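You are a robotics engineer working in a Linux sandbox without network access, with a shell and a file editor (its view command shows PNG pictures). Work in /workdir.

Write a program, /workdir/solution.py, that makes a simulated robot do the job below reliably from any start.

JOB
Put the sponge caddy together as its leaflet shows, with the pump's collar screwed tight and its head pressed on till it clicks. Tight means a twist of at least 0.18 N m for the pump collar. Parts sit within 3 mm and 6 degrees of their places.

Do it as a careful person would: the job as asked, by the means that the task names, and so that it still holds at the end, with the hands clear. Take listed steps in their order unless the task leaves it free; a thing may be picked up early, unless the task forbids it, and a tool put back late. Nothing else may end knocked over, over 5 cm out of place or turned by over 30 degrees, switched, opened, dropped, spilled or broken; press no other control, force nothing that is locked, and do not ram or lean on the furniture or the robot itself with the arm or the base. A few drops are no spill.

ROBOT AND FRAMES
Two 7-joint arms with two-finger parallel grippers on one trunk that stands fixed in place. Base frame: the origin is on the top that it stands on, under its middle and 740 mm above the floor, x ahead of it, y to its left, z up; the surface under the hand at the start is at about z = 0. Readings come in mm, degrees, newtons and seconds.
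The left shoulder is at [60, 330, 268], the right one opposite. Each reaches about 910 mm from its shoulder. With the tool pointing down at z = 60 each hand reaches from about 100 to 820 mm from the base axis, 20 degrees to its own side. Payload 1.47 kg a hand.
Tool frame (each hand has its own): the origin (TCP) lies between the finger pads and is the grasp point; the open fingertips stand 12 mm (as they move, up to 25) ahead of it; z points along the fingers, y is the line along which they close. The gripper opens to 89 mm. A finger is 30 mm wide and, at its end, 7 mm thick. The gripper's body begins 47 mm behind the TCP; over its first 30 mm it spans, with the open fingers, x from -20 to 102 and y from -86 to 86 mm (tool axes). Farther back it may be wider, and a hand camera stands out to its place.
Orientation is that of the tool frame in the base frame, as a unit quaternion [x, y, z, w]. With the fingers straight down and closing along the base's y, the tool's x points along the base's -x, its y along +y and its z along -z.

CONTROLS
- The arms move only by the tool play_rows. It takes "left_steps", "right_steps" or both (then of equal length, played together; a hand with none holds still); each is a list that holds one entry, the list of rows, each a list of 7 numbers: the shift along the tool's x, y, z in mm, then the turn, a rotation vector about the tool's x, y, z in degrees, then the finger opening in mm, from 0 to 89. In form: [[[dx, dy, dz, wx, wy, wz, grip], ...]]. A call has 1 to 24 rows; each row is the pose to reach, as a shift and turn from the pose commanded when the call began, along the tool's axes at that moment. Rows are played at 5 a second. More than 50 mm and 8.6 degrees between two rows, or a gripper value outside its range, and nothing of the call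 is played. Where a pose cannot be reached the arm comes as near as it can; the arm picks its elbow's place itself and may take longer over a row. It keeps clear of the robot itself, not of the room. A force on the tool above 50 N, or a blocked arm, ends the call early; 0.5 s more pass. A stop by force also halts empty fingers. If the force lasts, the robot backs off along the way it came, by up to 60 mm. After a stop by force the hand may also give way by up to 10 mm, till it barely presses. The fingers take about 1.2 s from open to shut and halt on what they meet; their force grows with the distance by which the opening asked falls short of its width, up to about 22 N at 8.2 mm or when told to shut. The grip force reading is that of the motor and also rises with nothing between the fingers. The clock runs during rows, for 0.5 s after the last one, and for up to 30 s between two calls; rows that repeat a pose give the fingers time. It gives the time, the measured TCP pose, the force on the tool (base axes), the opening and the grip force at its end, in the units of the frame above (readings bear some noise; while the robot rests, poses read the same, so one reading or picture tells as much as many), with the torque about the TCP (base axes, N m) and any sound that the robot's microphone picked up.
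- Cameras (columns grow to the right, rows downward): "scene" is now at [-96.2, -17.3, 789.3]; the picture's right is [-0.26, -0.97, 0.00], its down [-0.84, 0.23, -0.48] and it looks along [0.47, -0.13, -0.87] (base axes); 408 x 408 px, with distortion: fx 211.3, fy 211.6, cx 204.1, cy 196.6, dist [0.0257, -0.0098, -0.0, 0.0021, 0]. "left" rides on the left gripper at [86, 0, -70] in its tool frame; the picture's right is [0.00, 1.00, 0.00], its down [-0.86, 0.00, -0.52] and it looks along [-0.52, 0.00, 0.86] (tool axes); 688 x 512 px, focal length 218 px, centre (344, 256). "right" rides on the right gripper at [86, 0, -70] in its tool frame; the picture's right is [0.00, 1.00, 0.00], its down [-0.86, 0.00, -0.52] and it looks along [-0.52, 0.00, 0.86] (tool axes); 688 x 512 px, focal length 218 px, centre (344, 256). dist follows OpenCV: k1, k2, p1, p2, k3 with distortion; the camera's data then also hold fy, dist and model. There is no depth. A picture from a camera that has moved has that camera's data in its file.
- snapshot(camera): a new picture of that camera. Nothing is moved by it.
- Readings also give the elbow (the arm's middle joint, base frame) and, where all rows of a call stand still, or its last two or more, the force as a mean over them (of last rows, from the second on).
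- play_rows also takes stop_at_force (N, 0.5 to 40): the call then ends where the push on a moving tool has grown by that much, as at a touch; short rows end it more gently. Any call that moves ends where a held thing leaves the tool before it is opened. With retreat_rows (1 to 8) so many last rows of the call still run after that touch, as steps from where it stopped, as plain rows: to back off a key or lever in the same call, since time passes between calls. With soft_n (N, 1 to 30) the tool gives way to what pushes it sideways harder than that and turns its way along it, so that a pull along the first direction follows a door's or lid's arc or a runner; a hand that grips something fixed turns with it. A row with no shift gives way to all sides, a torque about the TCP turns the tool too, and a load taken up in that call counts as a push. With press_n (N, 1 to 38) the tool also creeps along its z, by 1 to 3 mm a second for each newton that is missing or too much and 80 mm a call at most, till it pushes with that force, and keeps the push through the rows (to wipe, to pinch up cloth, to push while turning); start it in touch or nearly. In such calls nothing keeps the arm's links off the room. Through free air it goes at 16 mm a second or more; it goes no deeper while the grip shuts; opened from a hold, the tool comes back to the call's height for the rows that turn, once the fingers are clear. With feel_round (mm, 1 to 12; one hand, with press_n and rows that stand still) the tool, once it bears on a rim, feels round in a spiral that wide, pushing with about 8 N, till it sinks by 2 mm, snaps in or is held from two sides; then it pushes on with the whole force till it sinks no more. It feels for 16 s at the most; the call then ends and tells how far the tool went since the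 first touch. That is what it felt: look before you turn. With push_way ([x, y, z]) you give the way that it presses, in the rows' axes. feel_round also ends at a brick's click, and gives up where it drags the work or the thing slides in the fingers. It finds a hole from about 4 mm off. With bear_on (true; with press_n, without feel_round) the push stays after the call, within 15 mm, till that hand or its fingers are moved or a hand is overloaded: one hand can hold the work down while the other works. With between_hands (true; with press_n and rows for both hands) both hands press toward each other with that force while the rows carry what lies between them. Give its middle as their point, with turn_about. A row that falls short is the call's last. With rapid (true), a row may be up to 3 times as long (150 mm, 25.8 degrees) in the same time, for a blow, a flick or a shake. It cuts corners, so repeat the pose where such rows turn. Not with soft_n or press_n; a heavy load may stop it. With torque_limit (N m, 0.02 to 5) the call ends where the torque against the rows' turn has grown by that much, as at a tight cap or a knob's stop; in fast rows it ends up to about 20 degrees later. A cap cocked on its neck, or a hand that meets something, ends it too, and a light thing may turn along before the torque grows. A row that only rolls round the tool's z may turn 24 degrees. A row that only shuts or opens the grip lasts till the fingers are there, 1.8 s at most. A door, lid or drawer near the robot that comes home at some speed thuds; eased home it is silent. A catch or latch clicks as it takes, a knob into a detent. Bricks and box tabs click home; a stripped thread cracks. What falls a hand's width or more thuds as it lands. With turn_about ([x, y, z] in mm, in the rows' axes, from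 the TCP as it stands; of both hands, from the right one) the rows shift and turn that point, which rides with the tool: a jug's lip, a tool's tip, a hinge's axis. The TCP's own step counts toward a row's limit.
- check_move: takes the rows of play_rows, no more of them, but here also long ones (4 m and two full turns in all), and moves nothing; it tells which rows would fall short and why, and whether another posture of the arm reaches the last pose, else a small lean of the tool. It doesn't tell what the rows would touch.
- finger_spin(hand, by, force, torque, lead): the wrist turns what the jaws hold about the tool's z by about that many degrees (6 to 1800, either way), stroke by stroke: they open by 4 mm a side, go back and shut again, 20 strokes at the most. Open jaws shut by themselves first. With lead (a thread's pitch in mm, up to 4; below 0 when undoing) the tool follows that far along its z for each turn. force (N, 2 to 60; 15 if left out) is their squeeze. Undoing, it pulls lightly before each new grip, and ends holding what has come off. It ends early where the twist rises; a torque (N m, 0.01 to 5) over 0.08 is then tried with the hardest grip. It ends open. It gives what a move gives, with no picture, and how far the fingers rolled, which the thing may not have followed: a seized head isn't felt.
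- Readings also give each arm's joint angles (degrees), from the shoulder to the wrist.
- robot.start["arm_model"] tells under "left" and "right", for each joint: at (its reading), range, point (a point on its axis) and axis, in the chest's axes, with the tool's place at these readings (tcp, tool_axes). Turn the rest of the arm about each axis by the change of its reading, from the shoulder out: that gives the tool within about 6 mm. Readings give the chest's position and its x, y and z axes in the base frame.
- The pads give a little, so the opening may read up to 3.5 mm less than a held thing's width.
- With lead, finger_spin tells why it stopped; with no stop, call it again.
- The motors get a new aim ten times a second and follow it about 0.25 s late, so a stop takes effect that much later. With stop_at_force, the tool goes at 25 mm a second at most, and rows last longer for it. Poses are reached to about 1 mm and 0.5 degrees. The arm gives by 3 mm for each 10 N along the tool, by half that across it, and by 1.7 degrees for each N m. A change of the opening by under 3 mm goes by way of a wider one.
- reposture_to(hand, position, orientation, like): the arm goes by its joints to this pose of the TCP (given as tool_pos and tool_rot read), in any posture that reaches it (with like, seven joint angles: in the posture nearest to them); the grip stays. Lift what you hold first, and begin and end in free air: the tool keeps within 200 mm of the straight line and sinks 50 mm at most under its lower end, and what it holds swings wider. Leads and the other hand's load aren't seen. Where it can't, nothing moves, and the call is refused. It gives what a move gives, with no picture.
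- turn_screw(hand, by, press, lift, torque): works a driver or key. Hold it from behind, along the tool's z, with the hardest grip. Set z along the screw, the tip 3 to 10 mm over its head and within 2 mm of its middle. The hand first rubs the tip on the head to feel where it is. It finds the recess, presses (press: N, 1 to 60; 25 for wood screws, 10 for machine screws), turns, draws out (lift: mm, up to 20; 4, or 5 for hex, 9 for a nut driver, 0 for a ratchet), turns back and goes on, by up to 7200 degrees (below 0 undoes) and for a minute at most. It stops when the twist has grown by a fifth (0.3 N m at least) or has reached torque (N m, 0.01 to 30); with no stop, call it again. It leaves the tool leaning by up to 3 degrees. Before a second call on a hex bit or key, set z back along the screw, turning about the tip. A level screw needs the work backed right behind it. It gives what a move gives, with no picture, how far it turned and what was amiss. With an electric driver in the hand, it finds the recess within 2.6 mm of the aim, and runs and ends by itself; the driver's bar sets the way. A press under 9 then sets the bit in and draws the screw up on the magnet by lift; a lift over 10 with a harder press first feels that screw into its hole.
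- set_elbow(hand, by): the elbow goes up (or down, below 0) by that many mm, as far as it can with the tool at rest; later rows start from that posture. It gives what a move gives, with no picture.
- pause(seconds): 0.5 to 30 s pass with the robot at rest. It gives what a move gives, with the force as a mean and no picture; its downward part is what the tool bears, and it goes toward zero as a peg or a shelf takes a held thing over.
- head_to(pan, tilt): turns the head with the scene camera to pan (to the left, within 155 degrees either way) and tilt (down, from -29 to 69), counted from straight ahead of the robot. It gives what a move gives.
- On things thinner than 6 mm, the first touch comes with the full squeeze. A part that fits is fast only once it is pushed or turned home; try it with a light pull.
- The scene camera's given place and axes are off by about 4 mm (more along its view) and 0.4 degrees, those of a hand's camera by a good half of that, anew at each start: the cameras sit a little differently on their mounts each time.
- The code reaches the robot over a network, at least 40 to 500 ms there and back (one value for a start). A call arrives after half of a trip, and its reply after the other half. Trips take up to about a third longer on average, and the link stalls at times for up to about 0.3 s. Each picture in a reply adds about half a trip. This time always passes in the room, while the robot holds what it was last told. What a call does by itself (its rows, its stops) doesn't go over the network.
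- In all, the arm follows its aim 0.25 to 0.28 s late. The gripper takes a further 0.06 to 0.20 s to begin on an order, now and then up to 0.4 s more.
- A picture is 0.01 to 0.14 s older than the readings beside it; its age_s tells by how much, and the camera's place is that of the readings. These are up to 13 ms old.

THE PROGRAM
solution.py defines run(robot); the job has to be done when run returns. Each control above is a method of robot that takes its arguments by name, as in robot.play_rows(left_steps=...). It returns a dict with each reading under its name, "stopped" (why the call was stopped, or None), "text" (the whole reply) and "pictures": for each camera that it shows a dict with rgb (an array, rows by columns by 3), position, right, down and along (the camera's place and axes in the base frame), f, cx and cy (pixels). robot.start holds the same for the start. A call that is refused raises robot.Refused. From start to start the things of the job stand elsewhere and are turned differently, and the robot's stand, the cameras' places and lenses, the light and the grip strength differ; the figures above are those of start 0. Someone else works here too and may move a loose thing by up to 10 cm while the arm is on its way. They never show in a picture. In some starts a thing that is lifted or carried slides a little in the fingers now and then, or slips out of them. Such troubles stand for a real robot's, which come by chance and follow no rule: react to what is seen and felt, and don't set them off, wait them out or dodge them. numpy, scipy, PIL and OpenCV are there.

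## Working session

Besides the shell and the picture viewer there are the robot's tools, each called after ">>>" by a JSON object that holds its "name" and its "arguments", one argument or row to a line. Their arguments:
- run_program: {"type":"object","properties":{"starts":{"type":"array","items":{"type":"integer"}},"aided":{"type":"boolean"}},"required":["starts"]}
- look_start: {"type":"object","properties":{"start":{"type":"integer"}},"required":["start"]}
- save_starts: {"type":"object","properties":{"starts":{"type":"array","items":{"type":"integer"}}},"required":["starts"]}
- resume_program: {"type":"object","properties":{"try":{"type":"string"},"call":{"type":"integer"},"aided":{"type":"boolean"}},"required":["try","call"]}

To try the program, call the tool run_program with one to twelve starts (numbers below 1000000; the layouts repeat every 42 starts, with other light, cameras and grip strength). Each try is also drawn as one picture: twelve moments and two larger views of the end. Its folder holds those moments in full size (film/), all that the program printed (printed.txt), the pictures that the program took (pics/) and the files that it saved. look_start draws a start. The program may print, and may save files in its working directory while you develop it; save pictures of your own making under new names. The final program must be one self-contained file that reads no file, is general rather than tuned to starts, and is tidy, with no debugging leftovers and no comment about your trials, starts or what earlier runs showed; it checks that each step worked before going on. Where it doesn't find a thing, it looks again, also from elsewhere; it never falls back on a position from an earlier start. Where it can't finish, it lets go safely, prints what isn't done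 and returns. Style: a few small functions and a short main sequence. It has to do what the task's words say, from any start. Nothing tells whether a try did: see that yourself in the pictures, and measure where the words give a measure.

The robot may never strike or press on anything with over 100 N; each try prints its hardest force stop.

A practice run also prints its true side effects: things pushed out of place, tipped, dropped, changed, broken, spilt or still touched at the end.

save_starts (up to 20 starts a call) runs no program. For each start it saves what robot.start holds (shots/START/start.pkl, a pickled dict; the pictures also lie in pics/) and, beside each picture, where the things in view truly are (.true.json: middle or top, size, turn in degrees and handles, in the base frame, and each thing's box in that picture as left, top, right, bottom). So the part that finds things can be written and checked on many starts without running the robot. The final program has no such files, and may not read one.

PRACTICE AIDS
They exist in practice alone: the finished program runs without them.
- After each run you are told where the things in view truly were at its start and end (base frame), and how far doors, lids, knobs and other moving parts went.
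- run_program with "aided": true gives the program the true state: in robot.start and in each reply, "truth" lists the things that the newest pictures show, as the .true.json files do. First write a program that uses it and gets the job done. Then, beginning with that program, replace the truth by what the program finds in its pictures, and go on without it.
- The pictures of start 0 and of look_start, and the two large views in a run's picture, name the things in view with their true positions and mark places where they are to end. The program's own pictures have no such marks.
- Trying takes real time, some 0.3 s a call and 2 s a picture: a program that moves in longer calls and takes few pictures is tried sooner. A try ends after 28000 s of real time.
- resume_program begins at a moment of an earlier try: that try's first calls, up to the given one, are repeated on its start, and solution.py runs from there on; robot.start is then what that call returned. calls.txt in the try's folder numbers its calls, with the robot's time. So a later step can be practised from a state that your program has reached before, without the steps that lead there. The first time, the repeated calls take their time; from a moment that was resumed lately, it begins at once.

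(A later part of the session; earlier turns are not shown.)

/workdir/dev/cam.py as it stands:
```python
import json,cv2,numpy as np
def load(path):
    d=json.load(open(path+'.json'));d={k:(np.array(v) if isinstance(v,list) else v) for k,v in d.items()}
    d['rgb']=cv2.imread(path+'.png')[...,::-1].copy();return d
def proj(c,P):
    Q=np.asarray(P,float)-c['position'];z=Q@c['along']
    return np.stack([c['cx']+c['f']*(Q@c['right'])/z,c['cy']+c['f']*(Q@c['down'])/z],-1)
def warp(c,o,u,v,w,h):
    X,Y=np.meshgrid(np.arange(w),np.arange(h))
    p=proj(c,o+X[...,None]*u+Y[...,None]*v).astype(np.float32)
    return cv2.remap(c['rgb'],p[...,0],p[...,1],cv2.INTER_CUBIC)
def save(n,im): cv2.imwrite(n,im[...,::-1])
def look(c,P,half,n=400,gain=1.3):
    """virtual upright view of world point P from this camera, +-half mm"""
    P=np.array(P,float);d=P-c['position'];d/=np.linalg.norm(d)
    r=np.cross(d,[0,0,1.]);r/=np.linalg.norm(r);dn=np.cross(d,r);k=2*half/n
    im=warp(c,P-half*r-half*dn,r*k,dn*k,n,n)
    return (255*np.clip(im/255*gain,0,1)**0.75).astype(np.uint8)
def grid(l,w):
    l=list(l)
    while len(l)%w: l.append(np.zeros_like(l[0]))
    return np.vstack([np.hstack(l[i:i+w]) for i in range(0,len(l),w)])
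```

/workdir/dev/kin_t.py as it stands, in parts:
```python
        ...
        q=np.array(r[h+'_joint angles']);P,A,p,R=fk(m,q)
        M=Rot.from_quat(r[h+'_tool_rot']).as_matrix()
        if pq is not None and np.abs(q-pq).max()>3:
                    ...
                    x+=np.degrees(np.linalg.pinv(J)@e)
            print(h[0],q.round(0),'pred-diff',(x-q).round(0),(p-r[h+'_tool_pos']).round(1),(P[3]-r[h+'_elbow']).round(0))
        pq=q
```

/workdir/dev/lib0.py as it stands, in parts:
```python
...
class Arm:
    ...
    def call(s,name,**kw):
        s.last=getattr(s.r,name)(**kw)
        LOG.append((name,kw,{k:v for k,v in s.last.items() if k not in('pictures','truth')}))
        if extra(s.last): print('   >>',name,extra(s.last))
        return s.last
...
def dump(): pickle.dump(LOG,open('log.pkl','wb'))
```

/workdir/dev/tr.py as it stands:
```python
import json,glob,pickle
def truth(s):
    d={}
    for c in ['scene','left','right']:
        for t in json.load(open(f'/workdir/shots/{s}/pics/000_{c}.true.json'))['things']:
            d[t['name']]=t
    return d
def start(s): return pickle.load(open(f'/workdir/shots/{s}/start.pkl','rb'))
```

View /workdir/dev/a.png

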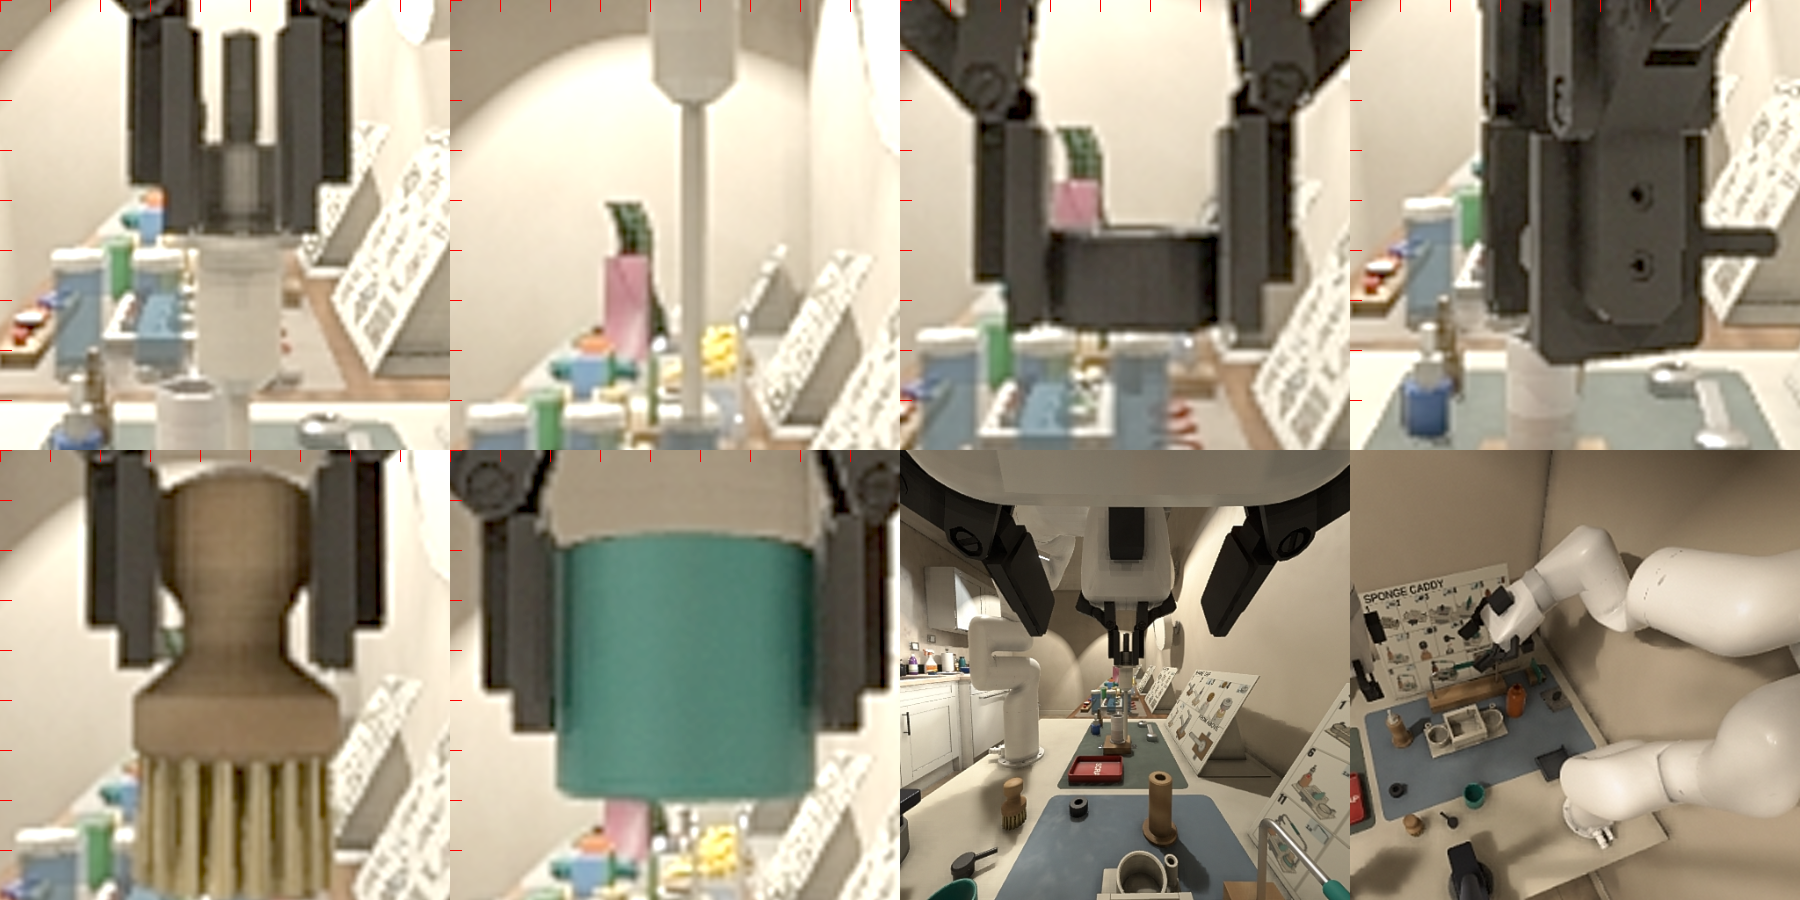

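```bash
cd /workdir/dev
cat > s0_head.py <<'E'
"""Puts the sponge caddy together in the order of its leaflet.

The hand cameras find the parts by matching edge and colour models. Every move is checked against a
height map of the table before it is made. Each part is looked at again before it is gripped, in the
fingers, and in its place. Lengths are in mm and angles in degrees; a pose is a 4 x 4 matrix.
"""
from dataclasses import dataclass
from functools import cached_property

import cv2
import numpy as np
from scipy.spatial.transform import Rotation

UP = np.array([0.0, 0.0, 1.0])


class Failed(Exception):
    """A step did not work."""


# ---------------------------------------------------------------- poses

def pose(xyz=(0, 0, 0), yaw=0.0, rot=None):
    out = np.eye(4)
    out[:3, :3] = spin(UP, yaw) if rot is None else rot
    out[:3, 3] = xyz
    return out


def spin(axis, angle):
    """The rotation about a unit axis, for one angle or an array of them."""
    k = np.cross(np.eye(3), axis)
    a = np.radians(angle)[..., None, None]
    return np.eye(3) + np.sin(a) * k + (1 - np.cos(a)) * (k @ k)


def rotation(vector):
    return Rotation.from_rotvec(vector, degrees=True).as_matrix()


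def rotvec(matrix):
    return Rotation.from_matrix(matrix).as_rotvec(degrees=True)


def inv(frame):
    return np.linalg.inv(frame)


def apply(frame, points):
    return np.asarray(points, float) @ np.swapaxes(frame[..., :3, :3], -1, -2) + frame[..., None, :3, 3]


def shifted(frame, by):
    out = frame.copy()
    out[..., :3, 3] += by
    return out


def nudged(frame, steps, basis):
    """The frame shifted and turned by steps (..., 6) along and about the axes of the pose basis."""
    steps = np.asarray(steps, float)
    move = np.zeros(steps.shape[:-1] + (4, 4))
    move[..., :3, :3], move[..., :3, 3], move[..., 3, 3] = rotation(steps[..., 3:]), steps[..., :3], 1
    return basis @ move @ inv(basis) @ frame


def yaw_of(frame):
    return np.degrees(np.arctan2(frame[..., 1, 0] - frame[..., 0, 1], frame[..., 0, 0] + frame[..., 1, 1]))


def wrap(angle, period=360):
    return (angle + period / 2) % period - period / 2


def norm(vectors):
    return np.linalg.norm(vectors, axis=-1)


def unit(vectors):
    return vectors / np.maximum(norm(vectors), 1e-9)[..., None]


def lattice(*axes):
    return np.stack(np.meshgrid(*axes, indexing="ij"), -1).reshape(-1, len(axes)).astype(float)


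def span(reach, step):
    count = int(round(reach / step))
    return step * np.arange(-count, count + 1)

E
cat > s1_shapes.py <<'E'

# ---------------------------------------------------------------- shapes

@dataclass
class Box:
    x: tuple
    y: tuple
    z: tuple
    paint: str = ""

    def corners(self):
        return lattice(self.x, self.y, self.z)

    def holds(self, points):
        low, high = np.transpose([self.x, self.y, self.z])
        return np.all((points > low) & (points < high), -1)

    def creases(self, step):
        limits = [self.x, self.y, self.z]
        for axis in range(3):
            along = divide(*limits[axis], step)
            for corner in lattice(*[(0,) if k == axis else limits[k] for k in range(3)]):
                way = np.eye(3)[axis]
                yield corner + along[:, None] * way, np.tile(way, (len(along), 1))


@dataclass
class Turned:
    """A turned body: an outline of (radius, height) pairs round the z axis of its frame."""
    outline: list
    paint: str = ""
    frame: np.ndarray = None

    def __post_init__(self):
        self.outline = np.array(self.outline, float)
        self.frame = np.eye(4) if self.frame is None else self.frame

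    def corners(self):
        radius, heights = self.outline[:, 0].max(), self.outline[:, 1]
        return apply(self.frame, lattice((-radius, radius), (-radius, radius), (heights.min(), heights.max())))

    def holds(self, points):
        local = apply(inv(self.frame), points)
        radius, height = np.hypot(local[..., 0], local[..., 1]), local[..., 2]
        inside = np.zeros(radius.shape, bool)
        for (r0, z0), (r1, z1) in zip(self.outline, np.roll(self.outline, -1, 0)):
            if z0 != z1:
                inside ^= ((z0 > height) != (z1 > height)) & (radius < r0 + (height - z0) * (r1 - r0) / (z1 - z0))
        return inside

    def creases(self, step):
        ways = unit(np.roll(self.outline, -1, 0) - self.outline)
        for (radius, height), bend in zip(self.outline, np.sum(ways * np.roll(ways, 1, 0), 1)):
            if radius > 0 and bend < 0.8:
                a = divide(0, 2 * np.pi, min(step / radius, 0.4))
                ring = np.column_stack([radius * np.cos(a), radius * np.sin(a), np.full(len(a), height)])
                yield apply(self.frame, ring), unit(np.cross(UP, ring)) @ self.frame[:3, :3].T

    def contours(self, eye, step):
        """Where the sight lines from the eye graze the outside."""
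        eye = apply(inv(self.frame), eye)[0]
        for start, end in zip(self.outline, self.outline[1:]):
            way = unit(end - start)
            if way[1] > 0.1:
                radius, height = (start + divide(0, norm(end - start), step)[:, None] * way).T
                cos = (start[0] + way[0] / way[1] * (eye[2] - start[1])) / max(np.hypot(*eye[:2]), 1e-6)
                for side in (-1, 1) if abs(cos) < 0.97 else ():
                    a = np.arctan2(eye[1], eye[0]) + side * np.arccos(cos)
                    out = np.array([np.cos(a), np.sin(a), 0])
                    yield (apply(self.frame, radius[:, None] * out + height[:, None] * UP),
                           np.tile(self.frame[:3, :3] @ (way[0] * out + way[1] * UP), (len(radius), 1)))


def divide(low, high, step):
    count = max(1, int(round((high - low) / step)))
    return low + (np.arange(count) + 0.5) * (high - low) / count


def joined(pieces):
    pieces = list(pieces) or [(np.zeros((0, 3)), np.zeros((0, 3)))]
    return np.vstack([piece[0] for piece in pieces]), np.vstack([piece[1] for piece in pieces])


def rod(start, end, radius, paint):
    way = np.subtract(end, start, dtype=float)
    turn = Rotation.align_vectors([way], [UP])[0].as_matrix()
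    return Turned([(0, 0), (radius, 0), (radius, norm(way)), (0, norm(way))], paint, pose(start, rot=turn))


def tube(x, y, inner, outer, z, paint):
    return Turned([(inner, z[0]), (outer, z[0]), (outer, z[1]), (inner, z[1])], paint, pose((x, y, 0)))


class Shape:
    """A rigid thing made of solids. It looks the same after a turn by period about z (0: after any)."""

    def __init__(self, solids, period=360, step=3.0):
        self.solids, self.period, self.step = solids, period, step
        corners = np.vstack([solid.corners() for solid in solids])
        self.low, self.high = corners.min(0), corners.max(0)
        self.middle = (self.low + self.high) / 2

    def holds(self, points):
        return np.any([solid.holds(points) for solid in self.solids], 0)

    @cached_property
    def cells(self):
        """Which solid fills each cubic millimetre (0: none), with an empty border."""
        cells = np.zeros(np.ceil(self.high - self.low).astype(int) + 2, np.uint8)
        for number, solid in enumerate(self.solids, 1):
            corners = solid.corners() - self.low + 1
            block = tuple(slice(int(a), int(np.ceil(b))) for a, b in zip(corners.min(0), corners.max(0)))
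            middles = np.moveaxis(np.mgrid[block], 0, -1) + self.low - 0.499
            cells[block][solid.holds(middles)] = number
        return cells

    @cached_property
    def creases(self):
        """Points on the sharp edges and the edges' directions there."""
        points, ways = joined(crease for solid in self.solids for crease in solid.creases(self.step))
        first = np.where(np.abs(ways[:, 2:]) > 0.9, (1.0, 0, 0), unit(np.cross(ways, UP)))
        second = np.cross(ways, first)
        around = np.radians(np.arange(15, 360, 30))
        filled = sum(self.holds(points + 0.3 * (np.cos(a) * first + np.sin(a) * second)) * 1 for a in around)
        sharp = (filled > 0) & (filled < 12) & (filled != 6)
        return points[sharp], ways[sharp]

    def edges(self, eye):
        """The edge points that can be seen from the eye (in the shape's frame), and their directions."""
        contours = joined(line for solid in self.solids if isinstance(solid, Turned)
                          for line in solid.contours(eye, self.step))
        points, ways = joined([self.creases, contours])
        seen = ~self.hides(points, eye)
        return points[seen], ways[seen]

    def hides(self, points, eye, step=1.0):
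        """Whether the shape lies between each point and the eye."""
        ways = unit(eye - points) + 1e-9
        cuts = np.sort([(self.low - points) / ways, (self.high - points) / ways], 0)
        near, far = np.maximum(cuts[0].max(1), 1.5), np.minimum(cuts[1].min(1), norm(eye - points))
        hidden = near < far
        if hidden.any():
            along = np.linspace(near[hidden], far[hidden], int((far - near).max() / step) + 2).T
            index = (points[hidden, None] + along[..., None] * ways[hidden, None] - self.low + 1).astype(int)
            filled = self.cells[tuple(np.moveaxis(index, -1, 0))] > 0
            depth = filled.mean(1) * (far - near)[hidden]
            grazing = filled[:, along[0] - along[0, 0] < 1e9].any(1) & (depth < 1.5)
            hidden[hidden] = filled.any(1) & ~grazing
        return hidden
E
python3 - <<'E'
import re
s=open('/workdir/dev/s1_shapes.py').read()
a=s.index('    def hides');
s=s[:a]+'''    def hides(self, points, eye, step=1.0):
        """Whether the shape lies between each point and the eye."""
        ways = unit(eye - points) + 1e-9
        cuts = np.sort([(self.low - points) / ways, (self.high - points) / ways], 0)
        near, far = np.maximum(cuts[0].max(1), 0.5), np.minimum(cuts[1].min(1), norm(eye - points))
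        hidden = near < far
        if hidden.any():
            along = np.linspace(near[hidden], far[hidden], int((far - near).max() / step) + 2).T
            samples = points[hidden, None] + along[..., None] * ways[hidden, None]
            filled = self.cells[tuple(np.moveaxis((samples - self.low + 1).astype(int), -1, 0))] > 0
            close = filled & (along < 8)
            filled[close] = self.holds(samples[close])
            hidden[hidden] = filled.any(1)
        return hidden


BASE = Shape([
    Box((-114, 114), (-51, 51), (0, 4), "cream"),
    *[Box(x, (-51, 51), (4, 54), "cream") for x in ((-49, -43), (43, 49))],
    *[Box(x, (-51, 36), (4, 21), "cream") for x in ((-43, -39), (39, 43))],
    *[Box(x, (36, 51), (4, 54), "cream") for x in ((-43, 19.5), (24.5, 43))],
    *[Box(x, (-51, -36), (21, 54), "cream") for x in ((-43, 19.5), (24.5, 43))],
    Box((19.5, 24.5), (41, 51), (4, 54), "cream"), Box((19.5, 24.5), (-51, -41), (21, 54), "cream"),
    Box((19.5, 24.5), (36, 41), (4, 24), "cream"), Box((19.5, 24.5), (-41, -36), (21, 24), "cream"),
    *[tube(x, 0, 27, 31.5, (4, 33), "cream") for x in (-82, 82)],
    *[tube(x, 40, 4.5, 8.5, (4, 38), "cream") for x in (-98, 98)]], step=4.0)
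PAN = Shape([
    Box((-38, 38), (-28.5, 56.5), (0, 2), "slate"), Box((-35.5, 35.5), (54, 56.5), (2, 14), "slate"),
    *[Box(x, (-28.5, 56.5), (2, 14), "slate") for x in ((-38, -35.5), (35.5, 38))],
    Box((-44, 44), (-32.5, -28.5), (0, 21), "slate"), Box((-7, 7), (-56.5, -32.5), (0, 19), "slate")])
GRID = Shape([Box((-42, 42), (-35, 35), (0, 2), "steel"), Box((-5, 5), (-11, 11), (2, 32), "slate")], 180)
DIVIDER = Shape([Box((-2, 2), (-40, 40), (0, 50), "teal")], 180)
FLASK = Shape([Turned([(0, 0), (26, 0), (26, 86), (22, 92), (13.5, 97), (13.5, 112), (10, 112), (10, 90), (0, 90)],
                      "amber")], 0)
PUMP = Shape([Turned([(0, 0), (2.5, 0), (2.5, 59), (4, 59), (8, 63), (8, 90), (13, 90), (13, 92), (8, 92), (8, 110),
                      (3.5, 110), (3.5, 132), (0, 132)], "white")], 0, 2.0)
COLLAR = Shape([Turned([(14, 0), (17, 0), (17, 19), (8.5, 19), (8.5, 16), (14, 16)], "black")], 0, 2.0)
HEAD = Shape([Turned([(3.5, 0), (11, 0), (11, 14), (13.5, 14), (13.5, 21), (0, 21), (0, 12), (3.5, 12)], "black"),
              rod((12, 0, 17), (40.5, 0, 17), 3.5, "black")], step=2.0)
POT = Shape([Turned([(0, 0), (26, 0), (26, 48), (23, 48), (23, 3), (0, 3)], "teal")], 0)
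BRUSH = Shape([Turned([(0, 25), (20.5, 25), (20.5, 37), (11, 45), (10, 50), (12, 56), (15.5, 61), (15.5, 73),
                       (13, 77.5), (7, 79.6), (0, 80)], "wood"),
               Turned([(0, 0), (19.5, 0), (19.5, 25), (0, 25)], "bristle")], 0)
RAIL = Shape([*[rod((x, 0, 0), (x, 0, 120), 4, "steel") for x in (-98, 98)],
              *[rod((x * 98, 0, 120), (x * 83, 0, 135), 4, "steel") for x in (-1, 1)],
              rod((-83, 0, 135), (83, 0, 135), 4, "steel"), rod((-30, 0, 135), (30, 0, 135), 7, "teal")], 180, 4.0)
RAIL_BLOCK = Shape([Box((-120, 120), (-30, 30), (0, 34), "wood")], 180, 6.0)
DIVIDER_BLOCK = Shape([Box((-24, 24), (-30, 30), (0, 22), "wood")], 180)
PUMP_STAND = Shape([Turned([(0, 0), (30, 0), (30, 8), (18, 10), (18, 100), (9, 100), (9, 8), (0, 8)], "wood")], 0)


def fingertip(opening):
    """How far the fingertips stand ahead of the grasp point."""
    return np.sqrt(55 ** 2 - (opening / 2 - 8.5) ** 2) - 29.7


def gripper(opening):
    """The hand as boxes in the tool frame."""
    half, tip = opening / 2, fingertip(opening)
    fingers = [((-15, 15), (half, half + 7), (tip - 39, tip)), ((-10, 10), (half + 7, half + 13), (tip - 40, tip - 9)),
               ((-16, 16), (half + 2, half + 24), (tip - 58, tip - 39)),
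               ((-16, 16), (max(half - 12, 0), half + 42), (-90, tip - 56))]
    return ([Box(x, y, z) for x, y, z in fingers] + [Box(x, (-y[1], -y[0]), z) for x, y, z in fingers]
            + [Box((-22, 22), (-45, 45), (-77, -47)), Box((-40, 40), (-55, 55), (-170, -62))])

'''
open('/workdir/dev/s1_shapes.py','w').write(s)
E
cat > s2_vision.py <<'E'

# ---------------------------------------------------------------- pictures

class Camera:
    """A hand camera: its nominal place on the tool and the measured error of that place."""

    def __init__(self, picture, tool):
        self.mount = inv(tool) @ stated_pose(picture)
        self.error = np.zeros(6)
        self.certainty = np.diag(1 / np.square([2.5, 2.5, 2.5, 0.3, 0.3, 0.3]))


def stated_pose(picture):
    axes = np.column_stack([picture["right"], picture["down"], picture["along"]])
    return pose(picture["position"], rot=Rotation.from_matrix(axes).as_matrix())


class View:
    """One picture of a hand camera."""

    def __init__(self, picture, camera, opening):
        self.camera, self.stated = camera, stated_pose(picture)
        self.focal, self.centre = picture["f"], np.array([picture["cx"], picture["cy"]]) - 0.5
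        self.tool = self.stated @ inv(camera.mount)
        self.rgb = np.asarray(picture["rgb"], np.uint8)
        self.hand = gripper(opening)

    @property
    def frame(self):
        return self.stated @ pose(self.camera.error[:3], rot=rotation(self.camera.error[3:]))

    @property
    def eye(self):
        return self.frame[:3, 3]

    def project(self, points):
        frame = self.frame
        local = (points - frame[:3, 3]) @ frame[:3, :3]
        return local[..., :2] * (self.focal / np.maximum(local[..., 2:], 1.0)) + self.centre

    def shows(self, points):
        """Whether points lie in the picture and are not behind the hand's own fingers or body."""
        pixels = self.project(points)
        seen = np.all((pixels > 3) & (pixels < np.array(self.rgb.shape[1::-1]) - 4), -1)
        local, eye = apply(inv(self.tool), points), apply(inv(self.tool), self.eye)[0]
        for box in self.hand:
            limits = np.transpose([box.x, box.y, box.z]) + [[-0.7], [0.7]]
            cuts = np.sort((limits[:, None] - eye) / (local - eye + 1e-9), 0)
            near, far = cuts[0].max(-1), cuts[1].min(-1)
            seen &= ~((near < far) & (near < 1) & (far > 0))
        return seen

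    @cached_property
    def smooth(self):
        return cv2.GaussianBlur(self.rgb.astype(np.float32), (0, 0), 0.6)

    def read(self, image, pixels):
        flat = pixels.reshape(len(pixels), -1, 2).astype(np.float32)
        out = cv2.remap(image, flat, None, cv2.INTER_CUBIC, borderMode=cv2.BORDER_REPLICATE)
        return out.reshape(pixels.shape[:-1] + image.shape[2:])


def seen_edges(shape, frame, view, others=()):
    """A shape's edge points that the view shows (base frame), and the edges' normals in the picture."""
    points, ways = shape.edges(apply(inv(frame), view.eye)[0])
    points, ways = apply(frame, points), ways @ frame[:3, :3].T
    seen = view.shows(points)
    for other, place in others:
        seen[seen] = ~other.hides(apply(inv(place), points[seen]), apply(inv(place), view.eye)[0], 2.0)
    points, ways = points[seen], ways[seen]
    along = view.project(points + ways) - view.project(points)
    return points, unit(along[:, ::-1] * (1, -1))


def edge_offsets(view, points, normals, reach):
    """How far along its normal (pixels) the best picture edge lies from each point, and how clear it is."""
    steps = span(reach + 1, 0.25)
    line = view.project(points)[:, None] + steps[:, None] * normals[:, None]
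    aside = 0.8 * normals[:, None, ::-1] * (1, -1)
    colours = sum(view.read(view.smooth, line + k * aside) for k in (-1, 0, 1)) / 3
    slope = norm(colours[:, 4:] - colours[:, :-4])
    clear = np.tanh(slope / (0.12 * (colours.mean((1, 2))[:, None] + 25)))
    steps = steps[3:-3]
    peak = (slope[:, 1:-1] >= slope[:, :-2]) & (slope[:, 1:-1] > slope[:, 2:])
    merit = peak * clear[:, 1:-1] * np.exp(-0.5 * (steps / (0.7 * reach)) ** 2)
    best, rows = merit.argmax(1), np.arange(len(points))
    before, at, after = (slope[rows, best + k] for k in range(3))
    fraction = np.clip(0.5 * (before - after) / np.minimum(before - 2 * at + after, -1e-6), -0.5, 0.5)
    return steps[best] + 0.25 * fraction, (merit[rows, best] > 0) * clear[rows, best + 1]


def pixel_slopes(view, points, normals, basis):
    """How many pixels each point moves along its normal per step along and about the axes of basis."""
    local = apply(inv(view.frame), points)
    slope = np.column_stack([normals, -np.sum(normals * local[:, :2], 1) / local[:, 2]]) * view.focal / local[:, 2:]
    slope = slope @ view.frame[:3, :3].T @ basis[:3, :3]
    return np.hstack([slope, np.radians(np.cross(apply(inv(basis), points), slope))])

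E
cat > dv.py <<'E'
"""dev: load modules into one namespace + helpers"""
import json,glob,pickle,sys,time,os
for f in sorted(glob.glob('/workdir/dev/s[0-9]_*.py')): exec(compile(open(f).read(),f,'exec'))
np.set_printoptions(precision=2,suppress=True,linewidth=170)
from cam import load,save,grid as mosaic
import tr
_c={}
def cams(s):
    st=tr.start(s)
    return {h:Camera(st['pictures'][h],pose(st[h+'_tool_pos'],rot=Rotation.from_quat(st[h+'_tool_rot']).as_matrix())) for h in('left','right')}
def getview(run,name,cm,opening=89):
    v=View(load(glob.glob(f'/workdir/runs/{run:03d}_*')[0]+'/pics/'+name),cm[name.split('_')[1]],opening);v.name=name;return v
NAMES={'base':'caddy base','pan':'drip pan','grid':'drain grid','divider':'sponge divider','flask':'soap flask','pump':'pump unit','collar':'pump collar','head':'pump head','pot':'brush pot','brush':'knob brush','rail':'rail bow','rail block':'long drilled block','divider block':'slotted block','pump stand':'turned pump stand'}
def shape_of(n): return globals()[n.upper().replace(' ','_')]
def true_poses(s):
    t=tr.truth(s%42);out={}
    for n,m in NAMES.items():
        if m in t:
            x=t[m];f=pose(x['centre'],x['yaw'])@pose(-shape_of(n).middle);f[2,3]=x['foot_top_z'][0];out[n]=f
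    return out
def overlay(v,items,centre,half,n=480,others=(),gain=1.2):
    c=v.project(np.array(centre,float));r=half*v.focal/((np.array(centre)-v.eye)@v.frame[:3,2]);k=n/(2*r)
    M=np.array([[k,0,n/2-k*c[0]],[0,k,n/2-k*c[1]]])
    im=cv2.warpAffine(v.rgb,M,(n,n),flags=cv2.INTER_CUBIC);im=(255*np.clip(im/255*gain,0,1)**0.7).astype(np.uint8)
    for sh,f in items:
        P,N=seen_edges(sh,f,v,others)
        for p in (v.project(P)-c)*k+n/2: cv2.circle(im,(int(p[0]*8),int(p[1]*8)),8,(255,0,255),-1,cv2.LINE_AA,3)
    return im[::-1,::-1]
def bundle(things,views,reaches=(4,3,2,2,1.5,1.5),sig=(5,5,.01,.01,.01,5),cal=True,skip=()):
    """things: dict name->pose (updated). joint with cameras"""
    names=list(things);cs=list({id(v.camera):v.camera for v in views}.values());n=6*(len(names)+len(cs))
    for reach in reaches:
        H=np.zeros((n,n));g=np.zeros(n);res=[]
        for i,a in enumerate(names):
            for v in views:
                if norm(things[a][:3,3]-v.eye)>330: continue
                P,N=seen_edges(shape_of(a),things[a],v,[(shape_of(b),things[b]) for b in names if b!=a])
                if len(P)<5: continue
                d,w=edge_offsets(v,P,N,reach);w=w**2/(1+(d/(0.3*reach))**2)**2;res.append((d,w))
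                J=np.zeros((len(P),n));J[:,6*i:6*i+6]=pixel_slopes(v,P,N,things[a]);j=6*(len(names)+cs.index(v.camera))
                if cal and a not in skip: J[:,j:j+6]=-pixel_slopes(v,P,N,v.frame)
                H+=J.T@(J*w[:,None]);g+=J.T@(w*d)
        H+=np.diag(1/np.r_[np.tile(sig,len(names)),np.tile([2.5]*3+[.3]*3,len(cs))]**2)
        x=np.linalg.solve(H,g).reshape(-1,6)
        for a,dx in zip(names,x): things[a]=nudged(things[a],dx,things[a])
        for c,dx in zip(cs,x[len(names):]): c.error=c.error+dx
        d,w=np.hstack(res)
    print('rms',np.sqrt((w*d*d).sum()/w.sum()),[c.error for c in cs])
def edge_report(name,pairs,reach=2.0,minw=12):
    """pairs: list of (view,pose,others); per crease offset in part frame"""
    sh=shape_of(name)
    for si,solid in enumerate(sh.solids):
        for pts,ways in solid.creases(1.5):
            keep=np.array([norm(sh.creases[0]-p).min()<sh.step*.6 for p in pts]);pts,ways=pts[keep],ways[keep]
            if len(pts)<3: continue
            if isinstance(solid,Turned):
                loc=apply(inv(solid.frame),pts);a=unit(loc*(1,1,0))@solid.frame[:3,:3].T;b=np.tile(solid.frame[:3,2],(len(pts),1));tag='r%.1f z%.1f'%(np.hypot(*loc[0,:2]),loc[0,2])
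            else:
                ax=[k for k in range(3) if abs(ways[0,k])<.5];a,b=[np.tile(np.eye(3)[k],(len(pts),1)) for k in ax];tag=' '.join('xyz'[k]+'%.1f'%pts[0,k] for k in ax)
            H=np.eye(2)*.5;g=np.zeros(2);W=0
            for v,f,oth in pairs:
                P=apply(f,pts);ok=v.shows(P)&~sh.hides(pts,apply(inv(f),v.eye)[0])
                for o,pl in oth: ok&=~o.hides(apply(inv(pl),P),apply(inv(pl),v.eye)[0],2.)
                if ok.sum()<2: continue
                P=P[ok];al=v.project(P+ways[ok]@f[:3,:3].T)-v.project(P);N=unit(al[:,::-1]*(1,-1))
                d,w=edge_offsets(v,P,N,reach);w=w**2;S=pixel_slopes(v,P,N,f)[:,:3]
                J=np.column_stack([(S*a[ok]).sum(1),(S*b[ok]).sum(1)]);H+=J.T@(J*w[:,None]);g+=J.T@(w*d);W+=w.sum()
            if W>minw: print(f' {name}[{si}] {tag}: {np.linalg.solve(H,g).round(1)} sd{np.sqrt(np.diag(np.linalg.inv(H))).round(1)}',end=';')
    print()
E
cat > t1.py <<'E'
from dv import *
cm=cams(27);T=true_poses(27)
vs=[getview(6,os.path.basename(f)[:-5],cm) for f in sorted(glob.glob('../runs/006_start27/pics/0[1-9]*.json'))]
th={n:T[n] for n in('base','pan','grid','flask','pot','rail block','divider')}
t=time.time();bundle(th,vs);print(time.time()-t)
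for n in th: print(n,th[n][:3,3]-T[n][:3,3],yaw_of(th[n])-yaw_of(T[n]))
T.update(th);pickle.dump((T,{h:c.error for h,c in cm.items()}),open('cal27.pkl','wb'))
for n in('base','pan','grid','flask','divider'):
    edge_report(n,[(v,T[n],[(shape_of(b),T[b]) for b in T if b!=n]) for v in vs if norm(v.eye-T[n][:3,3])<300],minw=40 if n=='base' else 15)
E
python3 t1.py
```

```text
rms 0.30550481306040644 [array([-0.06,  0.14, -0.04,  0.16, -0.05, -0.03]), array([ 0.92, -0.73,  1.21, -0.14, -0.07,  0.04])]
3.3031442165374756
base [-0.16  0.53  0.01] 0.33135212132579284
pan [-0.11  0.43  0.  ] -0.3570364896114473
grid [ 0.18 -0.48  0.01] -0.43842774572271104
flask [ 0.5  -0.12 -0.  ] -1.5583248114126036e-07
pot [-0.31  0.82 -0.02] 9.492246988429542e-09
rail block [0.55 0.7  0.  ] -0.003131064107336101
divider [ 0.05 -0.59  0.  ] 0.08729279894738795
 base[0] y-51.0 z0.0: [ 1.  -0.5] sd[0.  0.1]; base[0] y-51.0 z4.0: [0.5 0.7] sd[0.  0.1]; base[0] y51.0 z4.0: [0.5 1.1] sd[0.2 0.4]; base[0] x-114.0 z0.0: [0.7 0.1] sd[0.2 1.4]; base[0] x-114.0 z4.0: [0.  1.6] sd[0.1 0.2]; base[0] x114.0 z4.0: [0.5 1.4] sd[0.1 0.3]; base[1] y-51.0 z54.0: [0.2 0.1] sd[0.1 0.3]; base[1] x-49.0 z4.0: [0.4 1.2] sd[0.1 0.7]; base[1] x-49.0 z54.0: [-0.1  0.3] sd[0.  0.1]; base[1] x-43.0 z54.0: [-0.3  0.6] sd[0.  0.1]; base[1] x-49.0 y-51.0: [0.2 0.1] sd[0.1 0.1]; base[1] x-49.0 y51.0: [-0.  -1.7] sd[0.2 0.2]; base[2] y-51.0 z54.0: [0.3 0.2] sd[0.2 0.3]; base[2] y51.0 z54.0: [-1.   0.1] sd[0.3 0.4]; base[2] x43.0 z54.0: [ 0. -0.] sd[0.1 0.1]; base[2] x49.0 z4.0: [-0.2  0.4] sd[0.1 1.2]; base[2] x49.0 z54.0: [-0.1  0.3] sd[0.  0.1]; base[2] x49.0 y-51.0: [-0.1  0.1] sd[0.1 0.1]; base[2] x49.0 y51.0: [-0.7 -0.1] sd[0.2 0.7]; base[3] x-43.0 z21.0: [-1.1 -3.4] sd[0.1 0.3]; base[3] x-39.0 z4.0: [-1.3 -4.8] sd[0.1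 0.5]; base[3] x-39.0 z21.0: [-0.4 -0.2] sd[0.1 0.4]; base[3] x-39.0 y-51.0: [-0.4  0. ] sd[0.2 0.2]; base[3] x-39.0 y36.0: [-0.7 -0.2] sd[0.3 0.5]; base[4] x39.0 z4.0: [ 1.4 -2.4] sd[0.2 0.5]; base[4] x39.0 z21.0: [0.3 0.2] sd[0.1 0.3]; base[4] x43.0 z21.0: [ 1. -1.] sd[0.2 0.4]; base[4] x39.0 y-51.0: [ 0.4 -0. ] sd[0.2 0.2]; base[4] x39.0 y36.0: [0.7 0.4] sd[0.3 0.4]; base[5] y36.0 z4.0: [0.1 1.2] sd[0.1 0.3]; base[5] y36.0 z54.0: [-0.6  0.2] sd[0.1 0.1]; base[5] y51.0 z54.0: [-1.  0.] sd[0.1 0.1]; base[5] x19.5 z54.0: [-0.5 -0. ] sd[0.2 0.4]; base[5] x-43.0 y36.0: [-0.9  0.8] sd[0.1 0.3]; base[5] x19.5 y36.0: [-0.5 -0.2] sd[0.1 0.1]; base[6] y36.0 z4.0: [0.5 1.2] sd[0.3 0.8]; base[6] y36.0 z54.0: [-0.5  0.2] sd[0.2 0.2]; base[6] y51.0 z54.0: [-1.4  0.4] sd[0.2 0.2]; base[6] x24.5 z54.0: [0.3 0. ] sd[0.2 0.4]; base[6] x24.5 y36.0: [-0.2  0. ] sd[0.1 0.1]; base[6] x43.0 y36.0: [ 0.6 -0.2] sd[0.2 0.2]; base[7] y-51.0 z21.0: [-0.4  0.6] sd[0.1 0.2]; base[7] y-51.0 z54.0: [0.3 0.3] sd[0.  0.1]; base[7] y-36.0 z21.0: [-1.3  0.3] sd[0.1 1. ]; base[7] y-36.0 z54.0: [-0.7  0.4] sd[0.  0.1]; base[7] x19.5 z54.0: [-0.2 -0.2] sd[0.1 0.4]; base[7] x-43.0 y-36.0: [-0.6 -1.2] sd[0.1 0.2]; base[7] x19.5 y-36.0: [-0.1 -0.5] sd[0.2 0.1]; base[8] y-51.0 z21.0: [-0.7  1. ] sd[0.2 0.3]; base[8] y-51.0 z54.0: [0.3 0.2] sd[0.1 0.2]; base[8] y-36.0 z21.0: [-1.2 -0.1] sd[0.2 1.3]; base[8] y-36.0 z54.0: [-0.7  0.4] sd[0.1 0.2]; base[8] x24.5 z54.0: [0.3 0.2] sd[0.2 0.4]; base[8] x24.5 y-36.0: [ 0.6 -0.7] sd[0.2 0.1]; base[8] x43.0 y-36.0: [ 1.  -0.6] sd[1.1 0.3]; base[9] x19.5 y41.0: [-0.5  0.5] sd[0.2 0.4]; base[9] x24.5 y41.0: [0.8 1. ] sd[0.2 0.3]; base[13] r27.0 z4.0: [0.  0.9] sd[0.1 0.2]; base[13] r31.5 z4.0: [-0.2  1.2] sd[0.1 0.3]; base[13] r31.5 z33.0: [-0.3  1.1] sd[0.  0.1]; base[13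] r27.0 z33.0: [-0.   0.3] sd[0.  0.1]; base[14] r27.0 z4.0: [ 0.7 -0. ] sd[0.1 0.3]; base[14] r31.5 z4.0: [-0.7 -0.2] sd[0.1 0.3]; base[14] r31.5 z33.0: [-0.3  1.5] sd[0.  0.1]; base[14] r27.0 z33.0: [-0.1  0.6] sd[0.  0.1]; base[15] r8.5 z38.0: [-0.1 -1. ] sd[0.  0.1]; base[15] r4.5 z38.0: [ 0.1 -1.4] sd[0.1 0.2]; base[16] r8.5 z38.0: [-0.2 -0.8] sd[0.1 0.1]; base[16] r4.5 z38.0: [ 0.4 -1.4] sd[0.1 0.2];
 pan[0] y-28.5 z2.0: [-0.6  0.5] sd[0.1 0.2]; pan[0] y56.5 z0.0: [-1.8 -0.6] sd[0.4 0.7]; pan[0] x-38.0 z0.0: [-0.3  0.1] sd[0.1 1.4]; pan[0] x38.0 z0.0: [-0.2 -2.5] sd[0.3 0.9]; pan[1] y54.0 z2.0: [ 0.1 -0.7] sd[0.1 0.2]; pan[1] y54.0 z14.0: [0.3 0.7] sd[0.  0.1]; pan[1] y56.5 z14.0: [-0.2 -2.2] sd[0.1 0.1]; pan[1] x-35.5 y54.0: [-0. -0.] sd[0.2 0.4]; pan[1] x35.5 y54.0: [ 0.9 -0. ] sd[0.3 0.2]; pan[2] x-38.0 z14.0: [-0.4 -0.7] sd[0.  0.1]; pan[2] x-35.5 z2.0: [-0.   1.2] sd[0.  0.2]; pan[2] x-35.5 z14.0: [ 0.  -0.7] sd[0.  0.1]; pan[2] x-38.0 y-28.5: [-0.3  0. ] sd[0.2 1.4]; pan[2] x-35.5 y-28.5: [-0.1  1.7] sd[0.1 1.1]; pan[3] x35.5 z2.0: [0.4 1.7] sd[0.1 0.3]; pan[3] x35.5 z14.0: [-0.  -0.2] sd[0.  0.1]; pan[3] x38.0 z14.0: [0.2 0.4] sd[0.  0.1]; pan[3] x35.5 y-28.5: [ 0.6 -1. ] sd[0.8 0.5]; pan[3] x38.0 y56.5: [-0. -1.] sd[0.2 0.8]; pan[4] y-32.5 z0.0: [ 0.5 -1.9] sd[0.1 0.5]; pan[4] y-32.5 z21.0: [-0.1  0.1] sd[0.  0.1]; pan[4] y-28.5 z21.0: [-0.3 -0.1] sd[0.  0.1]; pan[4] x-44.0 z21.0: [-0.1  0.4] sd[0.1 0.5]; pan[4] x44.0 z21.0: [-0.   0.1] sd[0.2 0.5]; pan[4] x-44.0 y-32.5: [-1.3  0.6] sd[0.4 0.3]; pan[4] x-44.0 y-28.5: [ 0.1 -0. ] sd[0.2 1.4]; pan[4] x44.0 y-32.5: [ 0.7 -0.4] sd[0.2 0.1]; pan[4] x44.0 y-28.5: [ 0. -1.] sd[0.1 0.1]; pan[5] y-56.5 z19.0: [-0.3  0.5] sd[0.1 0.2]; pan[5] y-32.5 z19.0: [-1.   2.9] sd[0.2 0.7]; pan[5] x-7.0 z0.0: [0.3 0.1] sd[0.2 1.3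]; pan[5] x-7.0 z19.0: [0.3 0.2] sd[0.1 0.2]; pan[5] x7.0 z0.0: [0.3 2.8] sd[0.2 0.8]; pan[5] x7.0 z19.0: [-0.3  0.6] sd[0.1 0.2]; pan[5] x-7.0 y-56.5: [-0.4  0.6] sd[0.1 0.2]; pan[5] x7.0 y-56.5: [-0.2 -0. ] sd[0.1 0.2]; pan[5] x7.0 y-32.5: [-0.8  0.6] sd[0.2 0.2];
 grid[0] y-35.0 z2.0: [-0.7  0.8] sd[0.2 0.5]; grid[0] y35.0 z0.0: [-0.2  1.1] sd[0.1 0.8]; grid[0] y35.0 z2.0: [0.2 1.2] sd[0.  0.3]; grid[0] x-42.0 z0.0: [ 0.5 -0.2] sd[0.1 0.3]; grid[0] x-42.0 z2.0: [-0.8  1.8] sd[0.1 0.1]; grid[0] x42.0 z2.0: [-0.3  0. ] sd[0.1 0.2]; grid[1] y-11.0 z32.0: [-0.1  1.4] sd[0.2 0.7]; grid[1] y11.0 z2.0: [-0.2  0.1] sd[0.2 0.9]; grid[1] y11.0 z32.0: [ 0.3 -0.5] sd[0.2 0.7]; grid[1] x-5.0 z2.0: [ 0.4 -0.3] sd[0.2 0.3]; grid[1] x-5.0 z32.0: [-0.5  1.1] sd[0.1 0.2]; grid[1] x5.0 z2.0: [-0.3 -0.4] sd[0.2 1.4]; grid[1] x5.0 z32.0: [0.1 1.6] sd[0.1 0.2]; grid[1] x-5.0 y-11.0: [-0.  -0.2] sd[0.2 0.1]; grid[1] x-5.0 y11.0: [-0.8  0.8] sd[0.1 0.1]; grid[1] x5.0 y-11.0: [-0.1 -1. ] sd[0.2 1.1]; grid[1] x5.0 y11.0: [-0.2  0.5] sd[0.1 0.1];
 flask[0] r26.0 z0.0: [-0.3  0.2] sd[0.1 0.1]; flask[0] r13.5 z97.0: [0.1 0.2] sd[0.1 0.2]; flask[0] r13.5 z112.0: [-0.1  0. ] sd[0.  0.1]; flask[0] r10.0 z112.0: [0.2 0.3] sd[0.  0.1]; flask[0] r10.0 z90.0: [-0.4  0.6] sd[0.5 0.8];
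 divider[0] x-2.0 z50.0: [-0.2  0.7] sd[0.1 0.4]; divider[0] x2.0 z50.0: [-0.2  1.1] sd[0.1 0.4]; divider[0] x-2.0 y-40.0: [0.1 0.1] sd[0.2 0.2]; divider[0] x-2.0 y40.0: [-0.4 -0.1] sd[0.5 1.2]; divider[0] x2.0 y-40.0: [-0.   0.2] sd[0.1 0.2]; divider[0] x2.0 y40.0: [-1.1 -0.1] sd[0.3 1.4];
```

```bash
cd /workdir/dev
python3 - <<'E'
s=open('s1_shapes.py').read()
a=s.index('BASE = Shape');b=s.index('DIVIDER = Shape')
s=s[:a]+'''BASE = Shape([
    Box((-114, 114), (-50.5, 50.5), (0, 5), "cream"),
    *[Box(x, (-50.5, 50.5), (5, 54), "cream") for x in ((-49, -43.2), (43.2, 49))],
    *[Box(x, (-50.5, 36), (5, 21.5), "cream") for x in ((-43.2, -39.4), (39.4, 43.2))],
    *[Box(x, y, (low, 54), "cream") for x in ((-43.2, 19.3), (24.7, 43.2))
      for y, low in (((36, 50.5), 5), ((-50.5, -36), 21.5))],
    Box((19.3, 24.7), (41.3, 50.5), (5, 54), "cream"), Box((19.3, 24.7), (-50.5, -41.3), (21.5, 54), "cream"),
    Box((19.3, 24.7), (36, 41.3), (5, 25), "cream"), Box((19.3, 24.7), (-41.3, -36), (21.5, 25), "cream"),
    *[tube(x, 0, 27, 31.2, (5, 34), "cream") for x in (-82, 82)],
    *[tube(x, 40, 4.7, 8.3, (5, 37), "cream") for x in (-98, 98)]], step=4.0)
PAN = Shape([
    Box((-38.3, 38.3), (-28.7, 56.5), (0, 2.5), "slate"), Box((-35.5, 35.5), (53.8, 56.5), (2.5, 13.5), "slate"),
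    *[Box(x, (-28.7, 56.5), (2.5, 13.5), "slate") for x in ((-38.3, -35.5), (35.5, 38.3))],
    Box((-44, 44), (-32.6, -28.7), (0, 21), "slate"), Box((-7, 7), (-56.5, -32.6), (0, 19.5), "slate")])
GRID = Shape([Box((-42, 42), (-35, 35), (0, 3), "steel"), Box((-5, 5), (-11, 11), (3, 32.5), "slate")], 180)
'''+s[b:]
open('s1_shapes.py','w').write(s)
E
cat > t1.py <<'E'
from dv import *
cm=cams(27);T,err=pickle.load(open('cal27.pkl','rb'))
for h in cm: cm[h].error=err[h]
vs=[getview(6,os.path.basename(f)[:-5],cm) for f in sorted(glob.glob('../runs/006_start27/pics/0[1-9]*.json'))]
vs+=[getview(7,n+'_left',cm,75) for n in ('009','038','065','098','124')]
T0=true_poses(27)
th=dict(T0);bundle(th,vs,(6,4,3,2,2,1.5,1.5),skip=('pump','rail','pump stand','brush','head','collar','divider block'))
for n in th: print(n,th[n][:3,3]-T0[n][:3,3],round(yaw_of(th[n])-yaw_of(T0[n]),1),end='; ')
T=th;pickle.dump((T,{h:c.error for h,c in cm.items()}),open('cal27.pkl','wb'))
full=BASE
for nm,sol in [('box',full.solids[1:-4]),('plate',full.solids[:1])]+[(str(i),[full.solids[i]]) for i in(-4,-3,-2,-1)]:
    sh=Shape(sol);H=np.eye(3)*1e-3;g=np.zeros(3)
    for v in vs[:13]:
        P,N=seen_edges(sh,T['base'],v,[(full,T['base'])]);d,w=edge_offsets(v,P,N,1.5);J=pixel_slopes(v,P,N,T['base'])[:,:3];H+=J.T@(J*w[:,None]**2);g+=J.T@(w*w*d)
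    print(nm,np.linalg.solve(H,g))
V={v.name:v for v in vs}
items=[(shape_of(n),T[n]) for n in T]
def o(nm,n,half,dz=0): return overlay(V[nm],items,apply(T[n],shape_of(n).middle)[0]+[0,0,dz],half,400,items)
save('a.png',mosaic([o('009_left','pump',40,20),o('028_left','pump',70),o('038_left','collar',30),o('065_left','head',35),o('098_left','brush',45),o('124_left','pot',45),o('019_left','rail',120),o('070_right','flask',60),o('075_right','divider',55),o('070_right','grid',60),o('063_right','pan',65),o('072_right','rail',90)],4))
E
python3 t1.py
```

```text
rms 0.2796238429672922 [array([-0.57,  0.4 ,  0.02,  0.25,  0.04, -0.06]), array([ 1.91, -1.91,  1.71, -0.36, -0.19, -0.06])]
base [-0.36  0.56  0.02] 0.5; pan [-0.22 -0.52 -0.01] -0.3; grid [-0.   -0.18  0.  ] -0.4; divider [ 0.41 -0.05  0.  ] 0.3; flask [0.34 0.32 0.  ] -0.0; pump [ 0.18 -0.07  0.  ] 0.0; collar [-0.22  0.86  0.01] 0.0; head [-0.35  0.3  -0.  ] -0.2; pot [-0.31  0.64 -0.01] 0.0; brush [-0.65  0.35 -0.  ] 0.0; rail [-0.04  0.75  0.  ] 0.1; rail block [0.47 0.97 0.  ] 0.0; divider block [ 0.5 -0.1  0. ] 0.4; pump stand [ 0.39  0.18 -0.  ] -0.0; box [ 0.01 -0.32  0.16]
plate [0.14 0.27 0.24]
-4 [ 0.47 -0.23  0.75]
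-3 [-0.45 -0.14  0.66]Traceback (most recent call last):
  File "/workdir/dev/t1.py", line 14, in <module>
    P,N=seen_edges(sh,T['base'],v,[(full,T['base'])]);d,w=edge_offsets(v,P,N,1.5);J=pixel_slopes(v,P,N,T['base'])[:,:3];H+=J.T@(J*w[:,None]**2);g+=J.T@(w*w*d)
                                                          ~~~~~~~~~~~~^^^^^^^^^^^
  File "/workdir/dev/s2_vision.py", line 80, in edge_offsets
    colours = sum(view.read(view.smooth, line + k * aside) for k in (-1, 0, 1)) / 3
              ~~~^^^^^^^^^^^^^^^^^^^^^^^^^^^^^^^^^^^^^^^^^^^^^^^^^^^^^^^^^^^^^^
  File "/workdir/dev/s2_vision.py", line 80, in <genexpr>
    colours = sum(view.read(view.smooth, line + k * aside) for k in (-1, 0, 1)) / 3
                  ~~~~~~~~~^^^^^^^^^^^^^^^^^^^^^^^^^^^^^^^
  File "/workdir/dev/s2_vision.py", line 58, in read
    flat = pixels.reshape(len(pixels), -1, 2).astype(np.float32)
           ~~~~~~~~~~~~~~^^^^^^^^^^^^^^^^^^^^
ValueError: cannot reshape array of size 0 into shape (0,newaxis,2)
```

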